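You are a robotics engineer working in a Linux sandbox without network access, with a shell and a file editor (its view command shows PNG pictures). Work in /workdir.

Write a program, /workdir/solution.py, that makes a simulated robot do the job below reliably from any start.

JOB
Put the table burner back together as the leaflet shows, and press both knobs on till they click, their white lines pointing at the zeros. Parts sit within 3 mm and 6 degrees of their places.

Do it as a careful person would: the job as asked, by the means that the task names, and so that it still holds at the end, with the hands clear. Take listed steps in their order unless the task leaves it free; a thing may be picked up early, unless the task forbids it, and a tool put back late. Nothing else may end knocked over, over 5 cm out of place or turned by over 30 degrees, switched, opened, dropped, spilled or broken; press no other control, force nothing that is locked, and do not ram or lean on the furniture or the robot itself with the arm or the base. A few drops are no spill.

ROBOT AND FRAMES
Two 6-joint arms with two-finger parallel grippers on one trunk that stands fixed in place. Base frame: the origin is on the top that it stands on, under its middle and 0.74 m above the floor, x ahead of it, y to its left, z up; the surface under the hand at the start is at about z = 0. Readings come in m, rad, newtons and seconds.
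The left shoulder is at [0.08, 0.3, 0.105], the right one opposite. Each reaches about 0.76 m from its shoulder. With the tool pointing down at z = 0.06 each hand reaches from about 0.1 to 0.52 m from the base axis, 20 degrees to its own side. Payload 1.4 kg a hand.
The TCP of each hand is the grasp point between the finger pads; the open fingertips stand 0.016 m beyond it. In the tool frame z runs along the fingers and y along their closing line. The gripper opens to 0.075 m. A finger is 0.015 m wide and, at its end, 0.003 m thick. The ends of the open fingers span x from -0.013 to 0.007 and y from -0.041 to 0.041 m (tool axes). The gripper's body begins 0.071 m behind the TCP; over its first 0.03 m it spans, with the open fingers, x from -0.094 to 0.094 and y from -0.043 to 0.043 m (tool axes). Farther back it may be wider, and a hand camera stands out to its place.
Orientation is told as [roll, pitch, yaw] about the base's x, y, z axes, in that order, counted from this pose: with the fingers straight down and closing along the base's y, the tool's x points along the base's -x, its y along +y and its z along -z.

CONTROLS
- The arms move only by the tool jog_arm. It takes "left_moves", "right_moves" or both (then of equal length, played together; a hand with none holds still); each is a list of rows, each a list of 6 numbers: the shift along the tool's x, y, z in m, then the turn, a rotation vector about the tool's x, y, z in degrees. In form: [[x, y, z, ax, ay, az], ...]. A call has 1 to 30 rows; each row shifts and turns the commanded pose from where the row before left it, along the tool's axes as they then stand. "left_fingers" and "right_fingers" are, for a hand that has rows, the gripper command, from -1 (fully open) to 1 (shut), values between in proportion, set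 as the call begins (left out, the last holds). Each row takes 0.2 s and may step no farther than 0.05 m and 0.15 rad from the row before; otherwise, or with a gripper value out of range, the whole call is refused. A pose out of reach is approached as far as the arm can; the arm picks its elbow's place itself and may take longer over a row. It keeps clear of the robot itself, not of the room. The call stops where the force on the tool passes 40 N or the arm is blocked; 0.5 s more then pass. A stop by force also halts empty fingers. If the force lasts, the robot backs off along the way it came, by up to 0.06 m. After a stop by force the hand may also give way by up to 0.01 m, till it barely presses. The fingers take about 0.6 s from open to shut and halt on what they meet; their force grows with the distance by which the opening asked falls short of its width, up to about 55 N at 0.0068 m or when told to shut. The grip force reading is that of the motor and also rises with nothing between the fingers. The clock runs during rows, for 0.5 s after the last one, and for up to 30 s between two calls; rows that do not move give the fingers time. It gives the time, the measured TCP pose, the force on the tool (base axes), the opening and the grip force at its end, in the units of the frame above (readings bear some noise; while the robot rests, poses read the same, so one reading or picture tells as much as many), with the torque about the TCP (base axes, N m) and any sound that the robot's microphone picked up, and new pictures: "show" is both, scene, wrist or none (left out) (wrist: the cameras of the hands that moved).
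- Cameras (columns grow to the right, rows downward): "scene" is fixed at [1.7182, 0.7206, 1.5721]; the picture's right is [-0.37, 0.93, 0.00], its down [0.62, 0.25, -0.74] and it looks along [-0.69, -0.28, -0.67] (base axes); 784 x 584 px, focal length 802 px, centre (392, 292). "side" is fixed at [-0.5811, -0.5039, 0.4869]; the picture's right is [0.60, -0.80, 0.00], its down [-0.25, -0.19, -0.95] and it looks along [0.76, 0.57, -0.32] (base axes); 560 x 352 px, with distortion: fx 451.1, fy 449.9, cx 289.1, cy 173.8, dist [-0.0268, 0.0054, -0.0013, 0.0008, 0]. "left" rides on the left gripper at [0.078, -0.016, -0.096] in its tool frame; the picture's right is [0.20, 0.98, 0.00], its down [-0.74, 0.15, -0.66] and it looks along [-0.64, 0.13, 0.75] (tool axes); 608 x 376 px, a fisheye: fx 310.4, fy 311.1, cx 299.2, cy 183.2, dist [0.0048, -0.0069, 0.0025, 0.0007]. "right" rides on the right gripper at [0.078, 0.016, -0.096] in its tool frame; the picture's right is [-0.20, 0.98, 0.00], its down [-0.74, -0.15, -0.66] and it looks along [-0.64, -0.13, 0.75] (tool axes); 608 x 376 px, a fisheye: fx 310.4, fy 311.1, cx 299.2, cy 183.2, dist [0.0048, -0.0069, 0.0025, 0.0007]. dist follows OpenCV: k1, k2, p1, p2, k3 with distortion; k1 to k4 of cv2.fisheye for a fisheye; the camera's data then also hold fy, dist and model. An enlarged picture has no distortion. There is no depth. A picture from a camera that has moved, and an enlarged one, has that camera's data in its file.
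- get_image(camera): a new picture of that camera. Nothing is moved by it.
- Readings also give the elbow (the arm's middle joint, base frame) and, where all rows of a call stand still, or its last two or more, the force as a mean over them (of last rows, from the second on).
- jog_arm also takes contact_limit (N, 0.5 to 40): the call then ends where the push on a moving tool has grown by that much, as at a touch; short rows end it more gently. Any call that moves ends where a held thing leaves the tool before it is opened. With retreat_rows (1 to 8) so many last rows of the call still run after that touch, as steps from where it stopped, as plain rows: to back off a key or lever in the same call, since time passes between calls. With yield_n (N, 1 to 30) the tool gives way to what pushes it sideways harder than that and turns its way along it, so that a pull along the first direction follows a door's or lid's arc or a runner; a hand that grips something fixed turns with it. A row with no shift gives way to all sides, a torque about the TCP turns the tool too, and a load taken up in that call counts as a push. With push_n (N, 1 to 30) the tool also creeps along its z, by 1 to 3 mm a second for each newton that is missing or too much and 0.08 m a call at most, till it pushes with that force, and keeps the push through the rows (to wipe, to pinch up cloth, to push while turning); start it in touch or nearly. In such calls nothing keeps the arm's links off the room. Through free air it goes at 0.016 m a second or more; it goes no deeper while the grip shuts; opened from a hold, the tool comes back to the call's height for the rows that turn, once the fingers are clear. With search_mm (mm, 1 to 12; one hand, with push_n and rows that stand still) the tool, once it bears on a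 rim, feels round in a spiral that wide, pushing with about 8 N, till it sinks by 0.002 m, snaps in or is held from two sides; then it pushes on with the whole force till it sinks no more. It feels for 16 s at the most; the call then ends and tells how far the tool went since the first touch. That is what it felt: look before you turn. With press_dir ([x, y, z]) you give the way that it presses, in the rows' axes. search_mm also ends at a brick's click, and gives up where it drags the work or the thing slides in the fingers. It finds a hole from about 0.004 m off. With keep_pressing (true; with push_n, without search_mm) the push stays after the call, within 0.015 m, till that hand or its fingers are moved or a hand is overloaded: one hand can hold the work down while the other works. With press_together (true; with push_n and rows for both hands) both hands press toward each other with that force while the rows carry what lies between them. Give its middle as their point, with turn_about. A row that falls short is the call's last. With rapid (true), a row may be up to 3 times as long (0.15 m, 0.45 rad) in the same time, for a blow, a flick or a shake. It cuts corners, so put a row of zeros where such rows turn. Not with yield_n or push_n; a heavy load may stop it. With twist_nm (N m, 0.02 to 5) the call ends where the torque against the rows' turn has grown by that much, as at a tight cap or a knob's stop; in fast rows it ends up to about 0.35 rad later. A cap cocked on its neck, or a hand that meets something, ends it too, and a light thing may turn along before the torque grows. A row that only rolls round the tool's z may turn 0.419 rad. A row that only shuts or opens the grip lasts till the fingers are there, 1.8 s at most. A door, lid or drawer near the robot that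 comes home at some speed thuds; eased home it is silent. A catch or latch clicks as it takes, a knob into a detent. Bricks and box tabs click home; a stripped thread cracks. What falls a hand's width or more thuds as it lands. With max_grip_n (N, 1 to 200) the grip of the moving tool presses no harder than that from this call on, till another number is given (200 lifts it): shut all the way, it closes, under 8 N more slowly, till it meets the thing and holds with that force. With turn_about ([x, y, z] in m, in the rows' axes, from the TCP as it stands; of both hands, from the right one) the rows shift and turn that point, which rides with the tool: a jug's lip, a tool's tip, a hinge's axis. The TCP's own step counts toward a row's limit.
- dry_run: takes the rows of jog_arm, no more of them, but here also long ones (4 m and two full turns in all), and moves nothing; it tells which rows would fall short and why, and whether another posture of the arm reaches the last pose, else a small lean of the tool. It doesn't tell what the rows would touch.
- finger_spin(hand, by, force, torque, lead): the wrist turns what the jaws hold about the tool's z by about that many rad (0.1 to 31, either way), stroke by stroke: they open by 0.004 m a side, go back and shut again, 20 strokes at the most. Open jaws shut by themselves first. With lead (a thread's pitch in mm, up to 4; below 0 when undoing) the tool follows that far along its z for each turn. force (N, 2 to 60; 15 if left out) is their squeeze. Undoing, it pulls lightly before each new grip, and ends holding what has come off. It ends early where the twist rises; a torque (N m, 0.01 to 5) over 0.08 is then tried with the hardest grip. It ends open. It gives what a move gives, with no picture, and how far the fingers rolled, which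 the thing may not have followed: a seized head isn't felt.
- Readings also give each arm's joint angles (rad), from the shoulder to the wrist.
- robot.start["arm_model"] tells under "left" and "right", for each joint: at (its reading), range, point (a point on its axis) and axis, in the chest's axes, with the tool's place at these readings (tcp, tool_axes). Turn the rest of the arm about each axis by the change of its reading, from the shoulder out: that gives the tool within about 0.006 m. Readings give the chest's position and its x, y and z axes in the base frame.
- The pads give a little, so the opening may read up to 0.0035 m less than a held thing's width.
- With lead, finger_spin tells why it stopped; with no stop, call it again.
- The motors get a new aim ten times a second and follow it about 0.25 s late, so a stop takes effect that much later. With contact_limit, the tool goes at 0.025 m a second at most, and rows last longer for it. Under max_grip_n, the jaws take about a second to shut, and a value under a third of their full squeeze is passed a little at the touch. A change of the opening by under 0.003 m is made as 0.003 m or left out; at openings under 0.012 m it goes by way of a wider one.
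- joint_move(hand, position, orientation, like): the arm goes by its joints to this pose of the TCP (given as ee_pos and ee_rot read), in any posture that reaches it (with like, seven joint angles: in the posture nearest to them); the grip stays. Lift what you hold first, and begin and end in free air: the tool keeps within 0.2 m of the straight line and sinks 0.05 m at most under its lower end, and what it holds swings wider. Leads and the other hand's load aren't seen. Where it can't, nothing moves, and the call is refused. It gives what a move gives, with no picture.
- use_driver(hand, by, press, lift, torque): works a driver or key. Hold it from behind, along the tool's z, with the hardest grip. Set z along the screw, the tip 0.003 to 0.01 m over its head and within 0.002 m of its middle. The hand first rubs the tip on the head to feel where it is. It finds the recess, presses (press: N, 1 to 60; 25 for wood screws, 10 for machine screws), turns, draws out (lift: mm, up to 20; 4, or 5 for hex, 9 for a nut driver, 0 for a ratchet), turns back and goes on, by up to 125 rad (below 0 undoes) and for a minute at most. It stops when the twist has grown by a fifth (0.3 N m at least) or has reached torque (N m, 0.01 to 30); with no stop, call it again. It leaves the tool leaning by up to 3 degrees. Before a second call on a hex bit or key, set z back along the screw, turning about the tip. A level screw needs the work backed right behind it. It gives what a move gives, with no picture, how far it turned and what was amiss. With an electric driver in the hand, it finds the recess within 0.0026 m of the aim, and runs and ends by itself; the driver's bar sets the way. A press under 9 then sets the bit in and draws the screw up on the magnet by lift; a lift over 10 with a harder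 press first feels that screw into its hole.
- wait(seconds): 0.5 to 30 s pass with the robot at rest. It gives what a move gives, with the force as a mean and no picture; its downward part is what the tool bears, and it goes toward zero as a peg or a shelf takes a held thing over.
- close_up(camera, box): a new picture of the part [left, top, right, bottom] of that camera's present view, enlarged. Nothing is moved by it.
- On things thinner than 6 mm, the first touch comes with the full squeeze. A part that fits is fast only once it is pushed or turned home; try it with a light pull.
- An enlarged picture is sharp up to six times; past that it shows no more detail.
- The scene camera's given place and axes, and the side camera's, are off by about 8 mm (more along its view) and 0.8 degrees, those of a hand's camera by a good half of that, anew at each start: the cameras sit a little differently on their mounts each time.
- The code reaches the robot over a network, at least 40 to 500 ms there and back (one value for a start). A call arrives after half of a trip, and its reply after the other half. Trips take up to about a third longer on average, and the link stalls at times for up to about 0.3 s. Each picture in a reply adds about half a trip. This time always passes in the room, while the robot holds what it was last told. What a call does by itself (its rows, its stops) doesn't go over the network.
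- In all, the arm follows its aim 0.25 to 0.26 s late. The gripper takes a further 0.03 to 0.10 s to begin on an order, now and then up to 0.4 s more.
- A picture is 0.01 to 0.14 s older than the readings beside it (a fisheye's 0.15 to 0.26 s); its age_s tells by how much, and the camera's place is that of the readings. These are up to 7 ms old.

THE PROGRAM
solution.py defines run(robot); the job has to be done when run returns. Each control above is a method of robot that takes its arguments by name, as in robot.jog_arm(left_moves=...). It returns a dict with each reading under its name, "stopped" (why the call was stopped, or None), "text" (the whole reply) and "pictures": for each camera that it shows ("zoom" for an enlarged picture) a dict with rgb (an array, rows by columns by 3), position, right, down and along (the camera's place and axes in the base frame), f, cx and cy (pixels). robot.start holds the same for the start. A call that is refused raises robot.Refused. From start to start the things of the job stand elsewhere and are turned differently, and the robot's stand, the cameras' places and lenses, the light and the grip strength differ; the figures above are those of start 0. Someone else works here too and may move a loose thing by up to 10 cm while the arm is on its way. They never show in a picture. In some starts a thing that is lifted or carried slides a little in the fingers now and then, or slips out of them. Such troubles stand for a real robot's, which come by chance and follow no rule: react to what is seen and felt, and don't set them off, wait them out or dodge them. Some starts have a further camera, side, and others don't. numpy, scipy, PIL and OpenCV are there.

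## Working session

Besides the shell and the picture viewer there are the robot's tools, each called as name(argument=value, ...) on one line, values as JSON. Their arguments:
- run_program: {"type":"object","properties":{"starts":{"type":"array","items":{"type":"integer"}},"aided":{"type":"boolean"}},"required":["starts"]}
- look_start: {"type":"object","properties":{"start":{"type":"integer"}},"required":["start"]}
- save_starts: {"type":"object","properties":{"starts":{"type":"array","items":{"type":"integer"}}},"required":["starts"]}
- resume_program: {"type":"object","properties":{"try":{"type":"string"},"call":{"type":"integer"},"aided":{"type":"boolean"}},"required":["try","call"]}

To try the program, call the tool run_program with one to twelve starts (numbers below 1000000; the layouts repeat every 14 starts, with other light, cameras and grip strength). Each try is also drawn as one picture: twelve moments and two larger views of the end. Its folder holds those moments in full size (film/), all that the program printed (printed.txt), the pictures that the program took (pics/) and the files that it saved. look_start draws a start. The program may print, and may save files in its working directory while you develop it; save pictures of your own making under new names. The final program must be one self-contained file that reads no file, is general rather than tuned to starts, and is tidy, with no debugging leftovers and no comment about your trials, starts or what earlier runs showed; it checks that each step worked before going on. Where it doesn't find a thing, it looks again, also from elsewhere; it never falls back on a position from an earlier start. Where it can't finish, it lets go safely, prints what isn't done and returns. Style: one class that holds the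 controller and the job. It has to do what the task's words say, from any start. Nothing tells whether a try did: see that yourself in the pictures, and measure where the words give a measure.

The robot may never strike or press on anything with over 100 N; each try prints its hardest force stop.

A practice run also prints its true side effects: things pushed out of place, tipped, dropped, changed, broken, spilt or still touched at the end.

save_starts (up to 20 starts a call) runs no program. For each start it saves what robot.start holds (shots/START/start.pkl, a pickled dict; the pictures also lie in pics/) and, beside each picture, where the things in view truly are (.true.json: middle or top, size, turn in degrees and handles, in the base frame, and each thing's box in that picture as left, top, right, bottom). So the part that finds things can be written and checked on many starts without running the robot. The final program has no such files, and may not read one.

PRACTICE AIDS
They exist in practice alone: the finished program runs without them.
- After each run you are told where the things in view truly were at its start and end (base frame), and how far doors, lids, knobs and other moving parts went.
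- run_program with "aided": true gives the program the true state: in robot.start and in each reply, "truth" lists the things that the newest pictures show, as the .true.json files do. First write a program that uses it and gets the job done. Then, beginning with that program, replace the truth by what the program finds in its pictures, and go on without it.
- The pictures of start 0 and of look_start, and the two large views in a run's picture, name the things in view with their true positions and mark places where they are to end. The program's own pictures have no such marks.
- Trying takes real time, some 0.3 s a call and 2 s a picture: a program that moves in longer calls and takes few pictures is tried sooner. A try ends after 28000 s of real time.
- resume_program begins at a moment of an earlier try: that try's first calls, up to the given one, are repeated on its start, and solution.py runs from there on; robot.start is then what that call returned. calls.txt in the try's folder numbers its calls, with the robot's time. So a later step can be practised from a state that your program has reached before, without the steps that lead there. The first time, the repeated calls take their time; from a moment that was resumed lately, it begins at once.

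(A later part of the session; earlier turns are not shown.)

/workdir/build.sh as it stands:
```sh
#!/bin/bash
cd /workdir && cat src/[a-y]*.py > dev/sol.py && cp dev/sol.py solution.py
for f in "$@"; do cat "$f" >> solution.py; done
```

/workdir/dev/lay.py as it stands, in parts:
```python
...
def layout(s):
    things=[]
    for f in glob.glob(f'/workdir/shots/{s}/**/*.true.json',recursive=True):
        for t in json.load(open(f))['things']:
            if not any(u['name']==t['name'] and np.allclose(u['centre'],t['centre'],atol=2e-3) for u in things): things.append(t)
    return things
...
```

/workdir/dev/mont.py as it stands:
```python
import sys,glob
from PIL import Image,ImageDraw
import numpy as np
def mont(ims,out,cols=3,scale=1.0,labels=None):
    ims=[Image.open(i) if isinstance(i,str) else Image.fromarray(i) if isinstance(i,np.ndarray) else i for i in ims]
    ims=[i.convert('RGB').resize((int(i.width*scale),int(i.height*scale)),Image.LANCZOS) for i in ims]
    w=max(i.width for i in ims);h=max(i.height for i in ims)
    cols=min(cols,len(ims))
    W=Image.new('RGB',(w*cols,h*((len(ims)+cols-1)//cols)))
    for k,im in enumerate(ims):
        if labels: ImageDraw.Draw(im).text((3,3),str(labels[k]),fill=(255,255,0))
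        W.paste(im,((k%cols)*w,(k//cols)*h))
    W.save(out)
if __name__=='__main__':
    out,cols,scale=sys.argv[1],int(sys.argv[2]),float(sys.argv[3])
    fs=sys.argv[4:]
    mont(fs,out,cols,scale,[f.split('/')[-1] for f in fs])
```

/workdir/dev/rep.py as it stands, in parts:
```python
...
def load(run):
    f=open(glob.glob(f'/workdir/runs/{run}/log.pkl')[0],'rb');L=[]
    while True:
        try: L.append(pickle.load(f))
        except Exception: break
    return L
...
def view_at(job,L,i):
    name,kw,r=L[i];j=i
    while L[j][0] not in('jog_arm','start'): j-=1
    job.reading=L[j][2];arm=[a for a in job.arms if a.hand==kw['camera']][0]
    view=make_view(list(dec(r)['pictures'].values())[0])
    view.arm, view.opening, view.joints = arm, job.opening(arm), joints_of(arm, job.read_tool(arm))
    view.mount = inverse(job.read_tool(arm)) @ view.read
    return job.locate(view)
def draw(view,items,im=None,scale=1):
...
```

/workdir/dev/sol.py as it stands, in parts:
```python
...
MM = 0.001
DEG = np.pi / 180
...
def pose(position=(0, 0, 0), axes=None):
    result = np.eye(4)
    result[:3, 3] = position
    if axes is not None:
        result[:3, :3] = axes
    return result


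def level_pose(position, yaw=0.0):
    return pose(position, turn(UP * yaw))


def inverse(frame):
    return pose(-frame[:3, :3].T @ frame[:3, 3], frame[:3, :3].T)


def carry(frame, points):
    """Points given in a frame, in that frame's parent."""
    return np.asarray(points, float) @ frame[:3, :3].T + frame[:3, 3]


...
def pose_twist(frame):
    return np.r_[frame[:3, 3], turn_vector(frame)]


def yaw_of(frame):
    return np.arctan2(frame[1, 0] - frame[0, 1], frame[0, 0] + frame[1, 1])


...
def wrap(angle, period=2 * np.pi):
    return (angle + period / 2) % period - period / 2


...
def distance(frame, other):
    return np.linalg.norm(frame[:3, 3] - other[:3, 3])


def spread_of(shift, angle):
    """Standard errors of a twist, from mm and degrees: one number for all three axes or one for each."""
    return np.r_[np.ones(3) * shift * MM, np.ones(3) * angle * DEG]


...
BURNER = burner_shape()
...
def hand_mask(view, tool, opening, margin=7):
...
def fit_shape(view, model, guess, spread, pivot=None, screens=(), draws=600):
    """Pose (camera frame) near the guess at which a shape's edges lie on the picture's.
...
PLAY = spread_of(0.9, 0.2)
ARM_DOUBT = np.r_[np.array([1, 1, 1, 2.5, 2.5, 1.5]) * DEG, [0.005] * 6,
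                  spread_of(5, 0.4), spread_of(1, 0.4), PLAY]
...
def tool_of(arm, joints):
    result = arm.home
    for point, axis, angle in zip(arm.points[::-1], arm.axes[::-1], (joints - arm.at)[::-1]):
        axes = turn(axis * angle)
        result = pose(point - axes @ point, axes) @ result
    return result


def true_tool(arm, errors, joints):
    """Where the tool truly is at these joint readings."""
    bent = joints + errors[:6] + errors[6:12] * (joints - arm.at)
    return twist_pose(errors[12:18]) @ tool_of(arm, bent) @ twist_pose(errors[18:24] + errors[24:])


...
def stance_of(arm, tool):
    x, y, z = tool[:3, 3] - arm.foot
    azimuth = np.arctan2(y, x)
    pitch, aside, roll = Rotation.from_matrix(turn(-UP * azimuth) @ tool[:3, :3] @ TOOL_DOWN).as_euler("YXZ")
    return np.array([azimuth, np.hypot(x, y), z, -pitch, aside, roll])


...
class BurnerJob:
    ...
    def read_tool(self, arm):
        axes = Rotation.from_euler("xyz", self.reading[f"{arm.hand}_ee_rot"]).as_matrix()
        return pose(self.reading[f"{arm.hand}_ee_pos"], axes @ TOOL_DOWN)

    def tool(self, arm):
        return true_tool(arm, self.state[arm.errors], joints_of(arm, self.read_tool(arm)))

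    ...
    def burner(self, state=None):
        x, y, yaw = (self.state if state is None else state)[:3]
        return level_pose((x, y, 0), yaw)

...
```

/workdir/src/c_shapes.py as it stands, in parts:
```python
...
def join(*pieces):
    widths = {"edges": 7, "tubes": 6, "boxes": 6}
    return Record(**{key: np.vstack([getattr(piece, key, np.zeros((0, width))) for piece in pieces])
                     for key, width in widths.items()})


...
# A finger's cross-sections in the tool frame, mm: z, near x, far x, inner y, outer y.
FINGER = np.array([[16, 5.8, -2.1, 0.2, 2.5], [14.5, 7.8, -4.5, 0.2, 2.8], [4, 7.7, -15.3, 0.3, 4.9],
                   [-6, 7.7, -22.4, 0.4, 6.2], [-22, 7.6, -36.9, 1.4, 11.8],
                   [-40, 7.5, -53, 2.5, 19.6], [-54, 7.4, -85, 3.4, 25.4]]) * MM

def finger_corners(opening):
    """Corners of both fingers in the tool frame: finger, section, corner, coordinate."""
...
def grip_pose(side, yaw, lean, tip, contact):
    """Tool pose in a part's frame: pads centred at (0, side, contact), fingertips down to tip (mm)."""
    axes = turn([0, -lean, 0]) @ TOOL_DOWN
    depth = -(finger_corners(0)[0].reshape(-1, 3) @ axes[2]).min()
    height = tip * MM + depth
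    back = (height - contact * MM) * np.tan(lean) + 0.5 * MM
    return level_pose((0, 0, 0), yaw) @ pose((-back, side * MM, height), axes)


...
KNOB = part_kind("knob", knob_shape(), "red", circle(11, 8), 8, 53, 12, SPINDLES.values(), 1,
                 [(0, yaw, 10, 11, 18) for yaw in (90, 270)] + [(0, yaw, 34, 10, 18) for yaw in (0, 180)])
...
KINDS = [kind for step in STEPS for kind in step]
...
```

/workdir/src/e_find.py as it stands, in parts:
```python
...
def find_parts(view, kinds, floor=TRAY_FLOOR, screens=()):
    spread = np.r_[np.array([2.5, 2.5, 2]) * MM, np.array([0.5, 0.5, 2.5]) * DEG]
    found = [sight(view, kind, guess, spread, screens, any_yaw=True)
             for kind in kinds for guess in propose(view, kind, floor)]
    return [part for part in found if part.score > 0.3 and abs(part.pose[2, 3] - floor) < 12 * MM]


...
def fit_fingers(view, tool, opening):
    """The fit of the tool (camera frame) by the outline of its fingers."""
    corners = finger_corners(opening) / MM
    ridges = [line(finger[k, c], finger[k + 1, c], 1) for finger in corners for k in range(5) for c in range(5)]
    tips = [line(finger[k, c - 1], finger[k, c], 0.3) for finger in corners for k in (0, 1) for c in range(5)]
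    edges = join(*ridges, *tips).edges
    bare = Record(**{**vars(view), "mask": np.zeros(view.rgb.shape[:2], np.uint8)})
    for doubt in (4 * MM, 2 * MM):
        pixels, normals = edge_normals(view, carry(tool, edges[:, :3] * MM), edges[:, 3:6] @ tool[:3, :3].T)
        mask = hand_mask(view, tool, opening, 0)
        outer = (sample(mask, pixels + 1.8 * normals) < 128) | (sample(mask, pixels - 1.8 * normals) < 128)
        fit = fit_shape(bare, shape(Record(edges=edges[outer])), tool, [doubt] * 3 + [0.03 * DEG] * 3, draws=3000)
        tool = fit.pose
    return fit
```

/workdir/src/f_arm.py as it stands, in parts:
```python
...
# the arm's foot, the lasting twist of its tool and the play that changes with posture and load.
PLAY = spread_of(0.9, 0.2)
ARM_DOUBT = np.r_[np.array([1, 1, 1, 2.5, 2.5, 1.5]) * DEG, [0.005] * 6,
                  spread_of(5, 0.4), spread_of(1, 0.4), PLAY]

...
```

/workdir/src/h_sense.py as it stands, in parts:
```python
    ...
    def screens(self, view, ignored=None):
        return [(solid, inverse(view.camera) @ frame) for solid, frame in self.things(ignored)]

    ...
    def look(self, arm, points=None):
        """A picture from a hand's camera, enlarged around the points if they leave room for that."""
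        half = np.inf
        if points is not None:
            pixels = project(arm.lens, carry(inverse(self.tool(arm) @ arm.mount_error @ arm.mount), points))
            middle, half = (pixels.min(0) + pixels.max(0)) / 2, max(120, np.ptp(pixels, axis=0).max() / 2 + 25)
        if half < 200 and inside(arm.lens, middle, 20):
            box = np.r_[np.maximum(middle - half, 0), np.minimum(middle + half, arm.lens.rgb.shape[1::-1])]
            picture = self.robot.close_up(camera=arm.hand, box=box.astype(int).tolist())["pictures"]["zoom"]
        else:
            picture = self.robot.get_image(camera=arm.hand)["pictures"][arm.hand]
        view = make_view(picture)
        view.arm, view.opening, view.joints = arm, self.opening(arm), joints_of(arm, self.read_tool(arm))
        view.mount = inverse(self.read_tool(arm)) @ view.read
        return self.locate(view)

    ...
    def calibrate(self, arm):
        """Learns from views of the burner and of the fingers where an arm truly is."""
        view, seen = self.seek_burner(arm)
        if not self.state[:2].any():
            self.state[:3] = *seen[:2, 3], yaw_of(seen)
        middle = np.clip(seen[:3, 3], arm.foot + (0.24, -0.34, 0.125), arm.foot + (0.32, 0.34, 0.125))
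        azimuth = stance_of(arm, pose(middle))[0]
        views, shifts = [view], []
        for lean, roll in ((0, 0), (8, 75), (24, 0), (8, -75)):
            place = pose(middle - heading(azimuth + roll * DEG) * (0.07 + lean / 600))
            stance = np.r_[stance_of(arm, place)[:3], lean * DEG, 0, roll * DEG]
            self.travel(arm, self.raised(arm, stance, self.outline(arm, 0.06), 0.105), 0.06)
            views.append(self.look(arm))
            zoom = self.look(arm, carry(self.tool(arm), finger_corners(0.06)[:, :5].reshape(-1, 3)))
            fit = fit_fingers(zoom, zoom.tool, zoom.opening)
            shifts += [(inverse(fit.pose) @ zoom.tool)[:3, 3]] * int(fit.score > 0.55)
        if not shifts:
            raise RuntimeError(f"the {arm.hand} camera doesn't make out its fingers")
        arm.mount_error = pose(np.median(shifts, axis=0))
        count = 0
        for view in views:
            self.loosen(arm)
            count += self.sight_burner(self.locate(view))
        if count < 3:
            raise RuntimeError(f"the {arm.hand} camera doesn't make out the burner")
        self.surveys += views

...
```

```bash
cd /workdir/dev; cat > t3.py <<'E'
from rep import *
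for run in ('008_start1','008_start9','008_start4'):
    L=load(run);job,ids=pickle.load(open(f'job_{run}.pkl','rb'))
    obs=[]
    for i,(n,k,r) in enumerate(L):
        if n in('get_image','close_up'):
            v=view_at(job,L,i);v.mask=hand_mask(v,v.tool,v.opening)
            f=fit_shape(v,BURNER,inverse(v.camera)@job.burner(),spread_of(3,1),v.tool)
            if n=='get_image':
                d=pose_twist(inverse(v.arm.mount)@v.mount)/U
                if np.abs(d[:3]).max()>.3: print('creep',i,d)
            if f.score>.55 and f.count>100: obs.append((i,n,v,f))
    D=np.r_[1,1,3,ARM_DOUBT,ARM_DOUBT].copy()
    for a in job.arms: D[a.errors[18:21]]=5*MM;D[a.play]=1e-6
    W=[np.linalg.cholesky(np.linalg.inv(np.linalg.inv(f.info/4)+np.diag(PLAY**2))).T for i,n,v,f in obs]
    def res(s): return [pose_twist(inverse(v.tool)@f.pose@inverse(job.burner(s))@true_tool(v.arm,s[v.arm.errors],v.joints)) for i,n,v,f in obs]
    s0=job.state*0;s0[:3]=job.state[:3]
    s=s0+D*least_squares(lambda z:np.r_[np.concatenate([w@r for w,r in zip(W,res(s0+D*z))]),z],0*D).x
    for a in job.arms: print(run,a.hand,'tool',s[a.errors[18:24]]/U,'foot',s[a.errors[12:18]]/U,'gain',s[a.errors[6:12]]*1000)
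    if run=='008_start9':
      for (i,n,v,f),r in zip(obs,res(s)): print(' ',i,n[:3],round(f.score,2),f.count,(stance_of(v.arm,tool_of(v.arm,v.joints))/[DEG,MM,MM,DEG,DEG,DEG]).round(),r/U)
E
python3 t3.py
```

```text
creep 7 [ 0.57  0.57 -0.13 -0.04  0.11  0.08]
creep 11 [ 0.34  0.28 -0.25 -0.11  0.04  0.09]
creep 16 [-0.41 -0.53 -0.23 -0.01  0.05  0.06]
creep 21 [ 0.39 -0.23  0.47 -0.14  0.13  0.14]
creep 26 [ 1.84 -0.73 -0.06 -0.08  0.12  0.15]
creep 31 [-0.14  0.31 -0.16  0.01  0.01  0.08]
creep 35 [-0.46 -0.76 -0.56  0.03  0.02  0.06]
creep 39 [-0.67 -0.67 -0.67  0.12  0.11  0.06]
creep 43 [ 0.02 -0.33  0.09 -0.12  0.03  0.05]
creep 47 [ 1.17  0.18  0.21 -0.03  0.08  0.05]
creep 51 [-0.37 -1.   -0.35  0.05  0.05  0.02]
creep 55 [-0.56 -1.16 -1.16  0.06  0.08  0.07]
creep 59 [ 0.85 -1.78 -1.61  0.07  0.06  0.09]
creep 66 [-0.47  0.34  0.54  0.06 -0.1  -0.02]
creep 70 [-0.24 -0.01  0.59  0.02 -0.1   0.03]
creep 74 [-0.7  -0.25  0.25 -0.01 -0.05  0.  ]
creep 79 [-1.72  0.11  0.06  0.11  0.02  0.06]
creep 84 [-0.41 -0.04  0.65  0.04 -0.12 -0.  ]
creep 94 [-0.4   0.2   0.41 -0.01  0.    0.01]
creep 98 [-0.02 -0.3  -0.18 -0.14 -0.03  0.04]
creep 102 [ 0.04 -0.98 -0.57 -0.1   0.    0.08]
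creep 106 [-0.07 -0.18  0.43 -0.04 -0.07 -0.04]
creep 110 [-0.81  0.41  0.64  0.09 -0.03  0.02]
creep 114 [-0.11 -0.78 -0.42 -0.1   0.03  0.1 ]
creep 118 [-0.4  -1.   -0.24 -0.06  0.05  0.14]
creep 122 [-1.38 -0.88 -0.95  0.04  0.08  0.16]
008_start1 left tool [-3.44  0.02 -1.35  0.43 -0.2  -0.11] foot [-9.04 -0.2  -2.19  0.11 -0.58  0.02] gain [ 1.54  1.63  0.12 -1.57  0.14  0.39]
008_start1 right tool [-3.4  -0.41 -1.74  0.   -0.69 -0.11] foot [ 9.04  0.2  -3.58 -0.5  -1.17 -0.02] gain [-5.03  1.12 -1.52 -3.85 -0.31  0.71]
creep 7 [ 1.13  0.46  0.26 -0.02 -0.01  0.02]
creep 11 [ 0.07  0.41  0.13 -0.02  0.12  0.07]
creep 15 [ 1.3   0.38  0.06 -0.06  0.01  0.02]
creep 19 [ 0.87  0.16  0.22 -0.07 -0.    0.07]
creep 23 [ 1.28  0.53  0.1  -0.13  0.    0.12]
creep 28 [-0.39 -0.24  0.1  -0.05  0.02 -0.02]
creep 33 [ 1.21 -0.12  0.71 -0.11  0.03 -0.  ]
creep 38 [ 2.39 -0.8  -0.24 -0.12  0.02  0.09]
creep 51 [-0.28 -1.02 -1.   -0.    0.02  0.11]
creep 55 [ 0.48  0.28 -0.12 -0.05  0.    0.04]
creep 59 [ 1.14  0.2   0.36 -0.06  0.11  0.03]
creep 63 [-0.48 -0.78 -0.5  -0.01 -0.01  0.11]
creep 67 [ 0.23 -1.54 -1.08 -0.   -0.04  0.09]
creep 71 [ 0.75 -1.45 -1.46  0.02  0.06  0.07]
creep 78 [-0.46  0.36  0.2   0.03  0.05  0.07]
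creep 82 [-0.43 -0.12  0.14 -0.05  0.01  0.04]
creep 87 [-1.47  0.08  0.35  0.03  0.06  0.06]
creep 92 [-0.04  0.07  0.37 -0.02 -0.07  0.03]
creep 97 [-0.01 -0.79 -0.28 -0.02  0.06 -0.  ]
creep 106 [ 0.42 -0.47 -0.51 -0.09  0.07  0.03]
creep 110 [-0.03 -1.12 -0.98 -0.09  0.01  0.11]
creep 114 [-0.45  0.37 -0.3  -0.02  0.06  0.04]
creep 118 [-0.9   0.31  0.31  0.03  0.04  0.11]
creep 122 [-0.28 -0.46 -0.67 -0.01  0.12  0.1 ]
creep 126 [-0.53 -1.74 -0.41 -0.06 -0.02  0.08]
creep 130 [-1.04 -1.09 -0.87  0.    0.05  0.11]
008_start9 left tool [-3.87  0.57 -0.85  0.01 -0.32 -0.29] foot [ 1.85 -0.09 -2.97  0.36 -1.03 -0.07] gain [-0.27  1.27 -0.18 -3.49  0.05  0.15]
008_start9 right tool [-3.42  0.45 -1.    0.06 -0.39 -0.13] foot [-1.85  0.09 -0.89  0.22 -0.56  0.07] gain [ 0.76  1.35 -0.71 -1.2   0.59  1.09]
  7 get 0.8 402 [-45. 200. 155.   0.  -0.   0.] [ 0.56 -1.09 -0.56 -0.14 -0.01  0.12]
  11 get 0.76 276 [-20. 201. 155.  -0.   0.  -0.] [-0.83  1.3   0.17  0.04  0.33  0.16]
  19 get 0.77 715 [-45. 321. 155.  12.  -0.  -0.] [-0.14 -0.02 -0.23  0.   -0.04  0.03]
  23 get 0.77 476 [-55. 346. 125.  -0.  -0.   0.] [-0.19  0.33 -0.44  0.08  0.09 -0.03]
  24 clo 0.73 244 [-55. 346. 125.  -0.  -0.   0.] [-0.54  0.68  0.17  0.17 -0.03 -0.02]
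  28 get 0.77 565 [-66. 402. 125.   8.  -0.  75.] [ 0.29 -0.13  0.07 -0.05 -0.03  0.01]
  29 clo 0.68 308 [-66. 402. 125.   8.  -0.  75.] [ 0.27  0.08 -0.13 -0.01  0.    0.04]
  33 get 0.75 600 [-55. 306. 125.  24.   0.  -0.] [-0.28 -0.05  0.04  0.12 -0.02 -0.04]
  34 clo 0.72 312 [-55. 306. 125.  24.   0.  -0.] [-0.25  0.08 -0.15  0.14 -0.06 -0.03]
  38 get 0.77 211 [-43. 403. 125.   8.   0. -75.] [ 0.25 -0.22  0.18 -0.01 -0.07 -0.08]
  39 clo 0.8 277 [-43. 403. 125.   8.   0. -75.] [ 0.38 -0.01 -0.02  0.   -0.1  -0.02]
  43 get 0.76 271 [-15. 192. 162.  -2.  -1.  -4.] [-0.46  1.32 -0.07  0.01  0.26  0.1 ]
  59 get 0.79 228 [ 10. 297. 171.   7.  -1. -79.] [ 0.3   0.1  -0.4   0.08  0.25  0.07]
  78 get 0.74 519 [ 45. 200. 155.  -0.  -0.   0.] [ 0.09 -0.76 -0.11 -0.04  0.09  0.12]
  82 get 0.77 589 [ 32. 213. 125.  -0.  -0.  -0.] [-0.08 -0.31 -0.12 -0.06  0.09 -0.01]
  83 clo 0.75 358 [ 32. 213. 125.  -0.  -0.  -0.] [-0.26 -0.08  0.26  0.01 -0.06  0.01]
  87 get 0.72 438 [ 15. 275. 126.   8.  -0.  75.] [ 0.22 -0.26  0.31 -0.15  0.13  0.03]
  88 clo 0.75 223 [ 15. 275. 126.   8.  -0.  75.] [-0.3   1.22  1.75  0.84 -0.31  0.01]
  92 get 0.72 701 [ 32. 173. 125.  24.  -0.   0.] [-0.04  0.44 -0.02 -0.04  0.06 -0.13]
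  93 clo 0.73 448 [ 32. 173. 125.  24.  -0.   0.] [-0.22  0.65  0.15  0.02 -0.04 -0.09]
  97 get 0.76 537 [ 49. 274. 126.   8.   0. -75.] [ 0.54  0.23 -0.51 -0.03  0.07 -0.08]
  98 clo 0.7 285 [ 49. 274. 126.   8.   0. -75.] [ 0.33  0.36 -0.28 -0.02 -0.02 -0.11]
  102 get 0.75 636 [ 17. 191. 162.  -3.   4.  -4.] [ 0.56 -0.32 -0.35 -0.08  0.16  0.16]
  106 get 0.74 212 [-22. 192. 161.  -3.   4.  -5.] [-0.96  0.09  0.98 -0.14 -0.04 -0.15]
  114 get 0.75 546 [-49. 261. 167.   2.   3.  72.] [-0.76 -0.2  -0.37  0.14  0.09 -0.14]
  118 get 0.76 584 [-10. 291. 165.   5.   3.  72.] [-0.04 -0.2  -0.25 -0.04  0.11 -0.01]
  122 get 0.73 539 [ 37. 295. 172.   6.   4. -79.] [-0.83 -0.24 -0.55  0.02 -0.03  0.16]
  126 get 0.7 236 [  2. 296. 172.   7.   4. -79.] [ 0.05 -0.23  0.73  0.1  -0.1   0.07]
creep 7 [-0.61 -0.27 -0.6  -0.05 -0.05  0.08]
creep 11 [-0.6  -0.07 -0.61 -0.05  0.04  0.04]
creep 16 [-0.2   0.44 -0.61 -0.01 -0.03 -0.07]
creep 21 [-0.96 -0.3  -0.7  -0.08  0.07  0.01]
creep 26 [-1.79  0.39 -0.53  0.1   0.11  0.05]
creep 31 [-0.01 -0.12 -0.57 -0.    0.03 -0.02]
creep 35 [-0.03  0.61 -0.24  0.03  0.02 -0.02]
creep 39 [-0.05  1.13  0.14  0.01 -0.1  -0.02]
creep 43 [-0.11  0.11 -0.51 -0.01 -0.01  0.04]
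creep 47 [-0.82 -0.11 -0.7   0.04  0.03 -0.03]
creep 51 [ 0.1   0.76  0.33 -0.    0.01 -0.07]
creep 55 [-0.16  1.24  0.31  0.07 -0.04 -0.05]
creep 59 [-1.05  1.23  0.69  0.09 -0.05  0.02]
creep 70 [ 0.6  -0.2  -0.16 -0.    0.01 -0.01]
creep 75 [ 1.15  0.03 -0.17  0.06  0.01 -0.03]
creep 80 [ 0.43  0.31 -0.44  0.08  0.01  0.01]
creep 94 [-0.22  0.39  0.25  0.01  0.09  0.07]
creep 98 [-0.08  0.84  0.42  0.05  0.04  0.07]
creep 106 [ 0.62  0.07 -0.36  0.09  0.07 -0.02]
creep 110 [-0.65  0.45 -0.06  0.01  0.15  0.01]
creep 114 [-0.23  0.98  0.61  0.08  0.14 -0.  ]
creep 118 [0.61 1.36 0.86 0.11 0.17 0.05]
008_start4 left tool [-1.97  0.78 -1.95  0.32 -0.78  0.02] foot [ 0.72  0.61 -3.17  0.29 -0.9  -0.  ] gain [-0.61  2.23  0.88 -2.07 -0.29  0.37]
008_start4 right tool [-2.34  0.13 -1.56 -0.03 -0.64  0.15] foot [-0.72 -0.61 -2.62 -0.24 -0.69  0.  ] gain [-1.75  1.56  0.15 -3.24  0.14  0.11]
```

```bash
cd /workdir; python3 - <<'E'
p='src/h_sense.py'; s=open(p).read()
s=s.replace("        view.mount = inverse(self.read_tool(arm)) @ view.read\n","        view.mount = pose(arm.mount[:3, 3], (inverse(self.read_tool(arm)) @ view.read)[:3, :3])\n")
open(p,'w').write(s)
p='dev/rep.py'; s=open(p).read()
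s=s.replace("view.mount = inverse(job.read_tool(arm)) @ view.read","view.mount = pose(arm.mount[:3,3],(inverse(job.read_tool(arm)) @ view.read)[:3,:3])")
open(p,'w').write(s)
E
./build.sh; cd dev; python3 t2.py | grep fingers | awk '{printf "%s%s", $0, (NR%4?"":"\n")}' | sed 's/fingers//g'; sed -i "s/if run=='008_start9':/if 0:/" t3.py; python3 t3.py
```

```text
   0.77 [ 6.61  2.25 -6.87] 557   0.77 [ 6.46  2.28 -7.01] 557   0.71 [ 6.86  1.96 -6.85] 557   0.69 [ 6.61  2.1  -6.99] 557
   0.72 [ 5.95  3.68 -2.92] 560   0.71 [ 5.88  3.47 -3.14] 560   0.68 [ 5.81  3.85 -2.83] 560   0.71 [ 6.09  3.77 -2.78] 560
   0.81 [7.43 0.63 3.93] 557   0.81 [7.28 0.6  3.81] 557   0.82 [7.37 0.58 3.96] 557   0.83 [7.42 0.59 4.  ] 557
   0.83 [10.8  -1.01 -6.59] 557   0.78 [10.77 -1.17 -6.85] 557   0.78 [10.74 -0.83 -6.61] 557   0.81 [10.83 -1.17 -6.67] 557
   0.72 [-6.17  1.62 -0.44] 558   0.75 [-6.14  1.81 -0.49] 558   0.72 [-6.08  1.51 -0.38] 558   0.7 [-6.48  1.48 -0.63] 558
   0.77 [ 1.12 -2.06 -0.83] 560   0.74 [ 1.01 -2.1  -0.77] 560   0.75 [ 1.03 -2.09 -0.93] 560   0.77 [ 1.06 -2.23 -0.82] 560
008_start1 left tool [-2.45 -0.   -1.7   0.42 -0.22 -0.11] foot [-8.95 -0.81 -1.62  0.12 -0.54  0.01] gain [ 1.31  1.45 -0.15 -1.75  0.12  0.36]
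008_start1 right tool [-2.76 -0.5  -1.38  0.   -0.69 -0.11] foot [ 8.95  0.81 -3.22 -0.52 -1.15 -0.01] gain [-5.18  0.91 -1.59 -3.78 -0.32  0.74]
008_start9 left tool [-2.57 -0.1  -1.02  0.01 -0.32 -0.28] foot [ 2.08 -0.83 -3.03  0.37 -1.03 -0.07] gain [-0.47  1.23 -0.18 -3.54  0.04  0.18]
008_start9 right tool [-2.65  0.02 -0.89  0.05 -0.4  -0.12] foot [-2.08  0.83 -0.67  0.19 -0.57  0.07] gain [ 0.46  1.62 -1.13 -1.09  0.53  1.02]
008_start4 left tool [-2.75  0.85 -1.68  0.32 -0.8   0.02] foot [ 0.76  1.19 -3.19  0.27 -0.89  0.  ] gain [ 0.22  1.58  1.87 -1.98 -0.29  0.3 ]
008_start4 right tool [-2.78  0.06 -1.42 -0.03 -0.64  0.15] foot [-0.76 -1.19 -2.48 -0.23 -0.68 -0.  ] gain [-1.75  1.61 -0.19 -3.25  0.15  0.11]
```

```bash
cd /workdir; python3 - <<'E'
p='src/c_shapes.py'; s=open(p).read()
s=s.replace('''FINGER = np.array([[16, 5.8, -2.1, 0.2, 2.5], [14.5, 7.8, -4.5, 0.2, 2.8], [4, 7.7, -15.3, 0.3, 4.9],
                   [-6, 7.7, -22.4, 0.4, 6.2], [-22, 7.6, -36.9, 1.4, 11.8],
                   [-40, 7.5, -53, 2.5, 19.6], [-54, 7.4, -85, 3.4, 25.4]]) * MM''','''FINGER = np.array([[16, 3.2, -4.7, 0.2, 2.5], [14.5, 5.2, -7.1, 0.2, 2.8], [4, 5.1, -17.9, 0.3, 4.9],
                   [-6, 5.1, -25, 0.4, 6.2], [-22, 5, -39.5, 1.4, 11.8],
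                   [-40, 4.9, -55.6, 2.5, 19.6], [-54, 4.8, -87.6, 3.4, 25.4]]) * MM''')
s=s.replace("np.tan(lean) + 0.5 * MM","np.tan(lean) + 3 * MM")
open(p,'w').write(s)
p='src/f_arm.py'; s=open(p).read()
s=s.replace("spread_of(5, 0.4), spread_of(1, 0.4), PLAY","spread_of(6, 0.6), spread_of(1.2, 0.5), PLAY").replace("PLAY = spread_of(0.9, 0.2)","PLAY = spread_of(0.8, 0.2)")
open(p,'w').write(s)
p='src/h_sense.py'; s=open(p).read()
s=s.replace('''            zoom = self.look(arm, carry(self.tool(arm), finger_corners(0.06)[:, :5].reshape(-1, 3)))
            fit = fit_fingers(zoom, zoom.tool, zoom.opening)
            shifts += [(inverse(fit.pose) @ zoom.tool)[:3, 3]] * int(fit.score > 0.55)
''','''            zoom = self.look(arm, carry(self.tool(arm), finger_corners(0.06)[:, :5].reshape(-1, 3)))
            fit = fit_fingers(zoom, zoom.tool, zoom.opening)
            if fit.score > 0.55:
                shifts.append((inverse(fit.pose) @ zoom.tool)[:3, 3])
''')
open(p,'w').write(s)
p='src/e_find.py'; s=open(p).read()
s=s.replace("for doubt in (4 * MM, 2 * MM):","for doubt in (5 * MM, 2 * MM):")
open(p,'w').write(s)
E
./build.sh; cd dev; python3 t2.py | grep -c True; cat > t4.py <<'E'
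from rep import *
import sys
NAMES={k.name:k for k in KINDS};NAMES['gas knob']=KNOB
def short(k): return ''.join(w[:2] for w in k.name.split() if w not in('burner','flame'))
import lay
if __name__=='__main__':
  for run in sys.argv[1:]:
    L=load(run);job,ids=pickle.load(open(f'job_{run}.pkl','rb'));T=lay.layout(int(run.split('start')[1])%14)
    b=[t for t in T if t['name']=='table burner'][0]
    G=job.burner()@inverse(level_pose((*b['centre'][:2],0),b['yaw']*DEG))
    truth=[(NAMES[t['name']],G@level_pose((*t['centre'][:2],t['foot_top_z'][0]),t['yaw']*DEG)) for t in T if t['name'] in NAMES]
    ims=[]
    for i in ids:
        v=view_at(job,L,i);t=time.time();F=find_parts(v,KINDS,screens=job.screens(v)[:2]);good=[];bad=[]
        for f in F:
            d,P=min(((distance(P,f.pose),P) for k,P in truth if k is f.kind),key=lambda a:a[0])
            (good if d<.015 else bad).append(f'{short(f.kind)} {f.score:.2f}'+(f' {d/MM:.0f}' if d<.015 else '')+(f' y{wrap(yaw_of(f.pose)-yaw_of(P),f.kind.period)/DEG:.0f}' if f.kind is KNOB and d<.015 else ''))
        print(i,f'{time.time()-t:.1f}s',', '.join(good),'|| BAD',', '.join(bad))
        ims.append(draw(v,[(f.kind.shape,inverse(v.camera)@f.pose,(0,255,0),f'{short(f.kind)}{f.score:.2f}') for f in F]))
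    mont(ims[:8],f'../pics/{run}_L.png',2,labels=ids[:8]);mont(ims[8:],f'../pics/{run}_R.png',2,labels=ids[8:])
E
python3 t4.py 008_start1 008_start9 008_start4
```

```text
30
31 1.2s drri 0.62 4, smcr 0.65 7, laca 0.73 2, pasu 0.60 4, kn 0.53 5 y-0 || BAD labo 0.32, smca 0.30
35 1.4s drri 0.60 4, labo 0.60 5, smcr 0.64 4, laca 0.78 3, pasu 0.69 4, kn 0.60 4 y2 || BAD labo 0.40, labo 0.32, smbo 0.42, laca 0.60, laca 0.37, smca 0.60, smca 0.32, smca 0.37, smca 0.31
39 1.1s drri 0.62 5, pasu 0.67 7 || BAD 
43 1.4s drri 0.55 4, smcr 0.68 9, laca 0.78 3, kn 0.63 5 y-9 || BAD labo 0.36, smbo 0.31, smbo 0.32, laca 0.30, smca 0.40, smca 0.40, smca 0.30, smca 0.33
47 1.4s labo 0.61 4, smcr 0.69 3, laca 0.73 2, pasu 0.65 4, kn 0.53 3 y-0 || BAD labo 0.31, smbo 0.41, laca 0.59, laca 0.35, laca 0.32, smca 0.54, smca 0.34, smca 0.63
51 1.4s drri 0.60 3, drri 0.38 12, laca 0.81 2, kn 0.56 3 y0 || BAD labo 0.36, labo 0.41, labo 0.52, smbo 0.46, smbo 0.41, laca 0.52, laca 0.48, smca 0.59, smca 0.36, smca 0.38
55 1.4s drri 0.59 6, labo 0.59 4, smcr 0.65 4, laca 0.70 4, pasu 0.64 6, kn 0.61 3 y2 || BAD labo 0.34, labo 0.39, smbo 0.44, laca 0.70, laca 0.55, laca 0.34, smca 0.56, smca 0.41, smca 0.31, smca 0.32
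59 1.2s  || BAD labo 0.36, labo 0.31, labo 0.30, laca 0.39, laca 0.32, laca 0.35, laca 0.32, smca 0.36, smca 0.43, smca 0.34
94 1.3s drri 0.54 5, smca 0.68 4, pasu 0.57 3 || BAD smbo 0.32, laca 0.42, laca 0.33
98 1.9s drri 0.53 7, smbo 0.56 5, lacr 0.61 6, smca 0.74 5, pasu 0.67 4 || BAD smcr 0.45, smca 0.53, pasu 0.34, kn 0.31, kn 0.38, kn 0.37, kn 0.31
102 1.9s drri 0.58 8, pasu 0.63 5 || BAD kn 0.32, kn 0.36
106 1.9s drri 0.56 8, lacr 0.60 9, smca 0.67 6 || BAD drri 0.36, smcr 0.55, laca 0.31, smca 0.34, smca 0.37, pasu 0.37, kn 0.46
110 1.3s drri 0.54 5, lacr 0.58 5, smca 0.72 4, pasu 0.61 6 || BAD smbo 0.31, smcr 0.44, smca 0.30
114 1.4s drri 0.53 5, smca 0.75 5, kn 0.58 6 y2 || BAD drri 0.40, drri 0.42, labo 0.38, labo 0.34, labo 0.48, labo 0.48, smbo 0.46, smbo 0.43, laca 0.42, laca 0.45, laca 0.45, laca 0.49, smca 0.40, smca 0.52, smca 0.52
118 1.9s drri 0.49 6, smbo 0.59 6, lacr 0.66 5, smca 0.78 6, pasu 0.61 6, kn 0.51 10 y1 || BAD smbo 0.36, smcr 0.44, laca 0.43, laca 0.40, laca 0.31, smca 0.61, smca 0.31, kn 0.33, kn 0.33
122 1.9s kn 0.49 13 y0 || BAD labo 0.32, labo 0.34, labo 0.32, laca 0.34, laca 0.37, laca 0.44, laca 0.37, smca 0.39, smca 0.30
43 1.4s drri 0.67 6, smcr 0.76 7, laca 0.81 6, kn 0.56 8 y-1 || BAD labo 0.33, laca 0.37, smca 0.37, smca 0.43, smca 0.31, smca 0.45
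47 1.2s drri 0.67 10 || BAD labo 0.35, smbo 0.37, smcr 0.67, laca 0.61, laca 0.45, smca 0.37, smca 0.48, smca 0.40, smca 0.38, pasu 0.51, pasu 0.32
51 1.2s  || BAD labo 0.44, smbo 0.45, laca 0.33, laca 0.53, laca 0.56, smca 0.37, smca 0.36, smca 0.36
55 1.3s drri 0.71 11, kn 0.72 15 y-8 || BAD labo 0.36, labo 0.47, labo 0.41, labo 0.31, smbo 0.44, smbo 0.31, smbo 0.36, laca 0.51, laca 0.54, laca 0.48, smca 0.55, smca 0.44, smca 0.58, smca 0.34
59 1.4s drri 0.72 8, smcr 0.78 10, laca 0.74 9, pasu 0.67 9, kn 0.66 10 y0 || BAD drri 0.30, labo 0.37, labo 0.55, smbo 0.35, smbo 0.59, lacr 0.45, laca 0.66, smca 0.40, smca 0.56, smca 0.33
63 1.4s drri 0.58 6, labo 0.56 6, smcr 0.68 5, laca 0.81 5, kn 0.59 5 y-1 || BAD labo 0.34, labo 0.49, smbo 0.39, smbo 0.49, laca 0.50, laca 0.54, laca 0.30, smca 0.56, smca 0.66, smca 0.34, pasu 0.37, pasu 0.36
67 1.2s drri 0.76 12, pasu 0.65 12 || BAD 
71 1.2s  || BAD drri 0.32, labo 0.32, labo 0.35, laca 0.43, laca 0.49, laca 0.39, laca 0.41, smca 0.39, smca 0.41, smca 0.34, pasu 0.43, pasu 0.61
102 1.1s smbo 0.63 2, lacr 0.73 3, smca 0.81 2 || BAD labo 0.49, smbo 0.35, smcr 0.59, smca 0.51
106 1.9s drri 0.66 6, smca 0.83 4 || BAD labo 0.40, labo 0.34, labo 0.37, smbo 0.35, smbo 0.33, smbo 0.43, smcr 0.62, laca 0.46, laca 0.63, laca 0.32, smca 0.43, smca 0.41, smca 0.55, kn 0.36, kn 0.46, kn 0.38, kn 0.49
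110 1.9s drri 0.63 7, smbo 0.63 4, lacr 0.74 6, smca 0.82 5, pasu 0.65 7, kn 0.70 6 y1 || BAD labo 0.37, smbo 0.33, smbo 0.38, smcr 0.55, pasu 0.32, kn 0.34, kn 0.49, kn 0.32
114 1.8s drri 0.69 6, smca 0.81 4, pasu 0.64 4 || BAD drri 0.33, labo 0.37, smbo 0.32, smbo 0.41, laca 0.48, laca 0.38, smca 0.37, smca 0.42, smca 0.45, kn 0.31
118 1.1s smbo 0.70 3, lacr 0.73 2 || BAD drri 0.48, labo 0.39, labo 0.53, smbo 0.47, smcr 0.45, laca 0.30, laca 0.54, laca 0.54, smca 0.65, smca 0.61, pasu 0.40, pasu 0.43
122 1.2s smca 0.85 3 || BAD drri 0.41, drri 0.46, labo 0.51, labo 0.32, labo 0.50, smbo 0.45, smbo 0.48, smbo 0.40, laca 0.56, laca 0.40, laca 0.53, smca 0.67, smca 0.64, pasu 0.34, pasu 0.35
126 1.2s drri 0.66 4, smbo 0.66 3, smca 0.82 3 || BAD drri 0.38, drri 0.39, labo 0.32, labo 0.47, labo 0.36, labo 0.42, smbo 0.40, smbo 0.50, smbo 0.52, smcr 0.55, laca 0.57, laca 0.40, laca 0.36, laca 0.56, smca 0.62, smca 0.58, smca 0.57, pasu 0.34
130 1.9s drri 0.67 6, kn 0.64 6 y-0 || BAD labo 0.38, labo 0.31, labo 0.30, smbo 0.33, laca 0.69, laca 0.36, laca 0.48, laca 0.35, smca 0.31, smca 0.38, kn 0.40
31 1.1s drri 0.68 4, laca 0.73 3, pasu 0.67 3 || BAD laca 0.30, smca 0.35, pasu 0.31
35 1.1s drri 0.64 6, labo 0.62 9, smcr 0.74 6, laca 0.82 6, pasu 0.72 6 || BAD labo 0.44, labo 0.39, smbo 0.42, smbo 0.44, smbo 0.39, laca 0.59, laca 0.63, smca 0.71, smca 0.44, smca 0.61, smca 0.55, pasu 0.30
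39 1.0s drri 0.71 8, pasu 0.71 10 || BAD 
43 1.4s drri 0.65 5, smcr 0.80 9, laca 0.67 7, kn 0.67 7 y0 || BAD labo 0.38, smbo 0.32, laca 0.32, smca 0.49, smca 0.31, smca 0.31
47 1.3s smcr 0.73 3, laca 0.74 3, pasu 0.69 4, kn 0.42 2 y146 || BAD labo 0.35, labo 0.30, smca 0.38, smca 0.39, smca 0.31
51 1.4s drri 0.66 1, smcr 0.78 4, laca 0.81 2, kn 0.61 3 y1 || BAD drri 0.50, drri 0.33, labo 0.41, labo 0.43, labo 0.57, labo 0.50, smbo 0.47, smbo 0.33, smbo 0.50, smbo 0.50, laca 0.52, laca 0.56, laca 0.56, smca 0.56, smca 0.40, smca 0.58, smca 0.54, pasu 0.37, pasu 0.34, pasu 0.37
55 1.4s drri 0.64 5, labo 0.71 4, smcr 0.72 3, laca 0.75 3, pasu 0.71 4, kn 0.62 2 y-0 || BAD labo 0.35, labo 0.40, labo 0.43, smbo 0.47, smbo 0.46, smbo 0.31, laca 0.71, laca 0.70, laca 0.55, smca 0.65, smca 0.56, smca 0.33, smca 0.44, pasu 0.30
59 1.2s drri 0.83 8 || BAD labo 0.37, labo 0.34, labo 0.32, smbo 0.31, laca 0.41, laca 0.51, laca 0.35, smca 0.43, smca 0.35, smca 0.42
90 1.8s drri 0.66 4, smca 0.78 3, pasu 0.65 3, kn 0.57 3 y-3 || BAD drri 0.31, smbo 0.40
94 1.9s drri 0.63 5, smbo 0.56 7, lacr 0.68 5, smca 0.80 5, pasu 0.65 5 || BAD smcr 0.53, laca 0.44, laca 0.35, smca 0.54, kn 0.31, kn 0.40, kn 0.38, kn 0.37
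98 2.0s drri 0.50 7, pasu 0.69 9 || BAD labo 0.46, smbo 0.46, laca 0.63, smca 0.58, pasu 0.42, kn 0.39, kn 0.30
102 1.9s drri 0.61 5, smca 0.73 9, kn 0.54 11 y9 || BAD drri 0.34, drri 0.30, smbo 0.44, smbo 0.31, lacr 0.66, smcr 0.63, laca 0.31, laca 0.40, laca 0.34, smca 0.35, smca 0.35, pasu 0.31, kn 0.34
106 1.5s drri 0.72 4, lacr 0.68 4, smca 0.72 3, pasu 0.64 4, kn 0.61 6 y9 || BAD smcr 0.56, smca 0.37
110 1.9s drri 0.55 4, smca 0.80 3, kn 0.63 1 y3 || BAD drri 0.44, drri 0.31, labo 0.33, labo 0.54, labo 0.38, labo 0.39, smbo 0.39, smbo 0.47, smbo 0.41, laca 0.49, laca 0.37, laca 0.36, laca 0.47, smca 0.54, smca 0.55, smca 0.53, pasu 0.33, pasu 0.35, pasu 0.40, pasu 0.36, kn 0.40, kn 0.43, kn 0.44
114 1.9s drri 0.66 7, smbo 0.59 5, pasu 0.64 6 || BAD smbo 0.31, laca 0.61, smca 0.82, smca 0.30, smca 0.35, kn 0.33, kn 0.37
118 2.0s  || BAD laca 0.47, laca 0.32, smca 0.38, smca 0.39, smca 0.32, pasu 0.37, kn 0.33, kn 0.42
```

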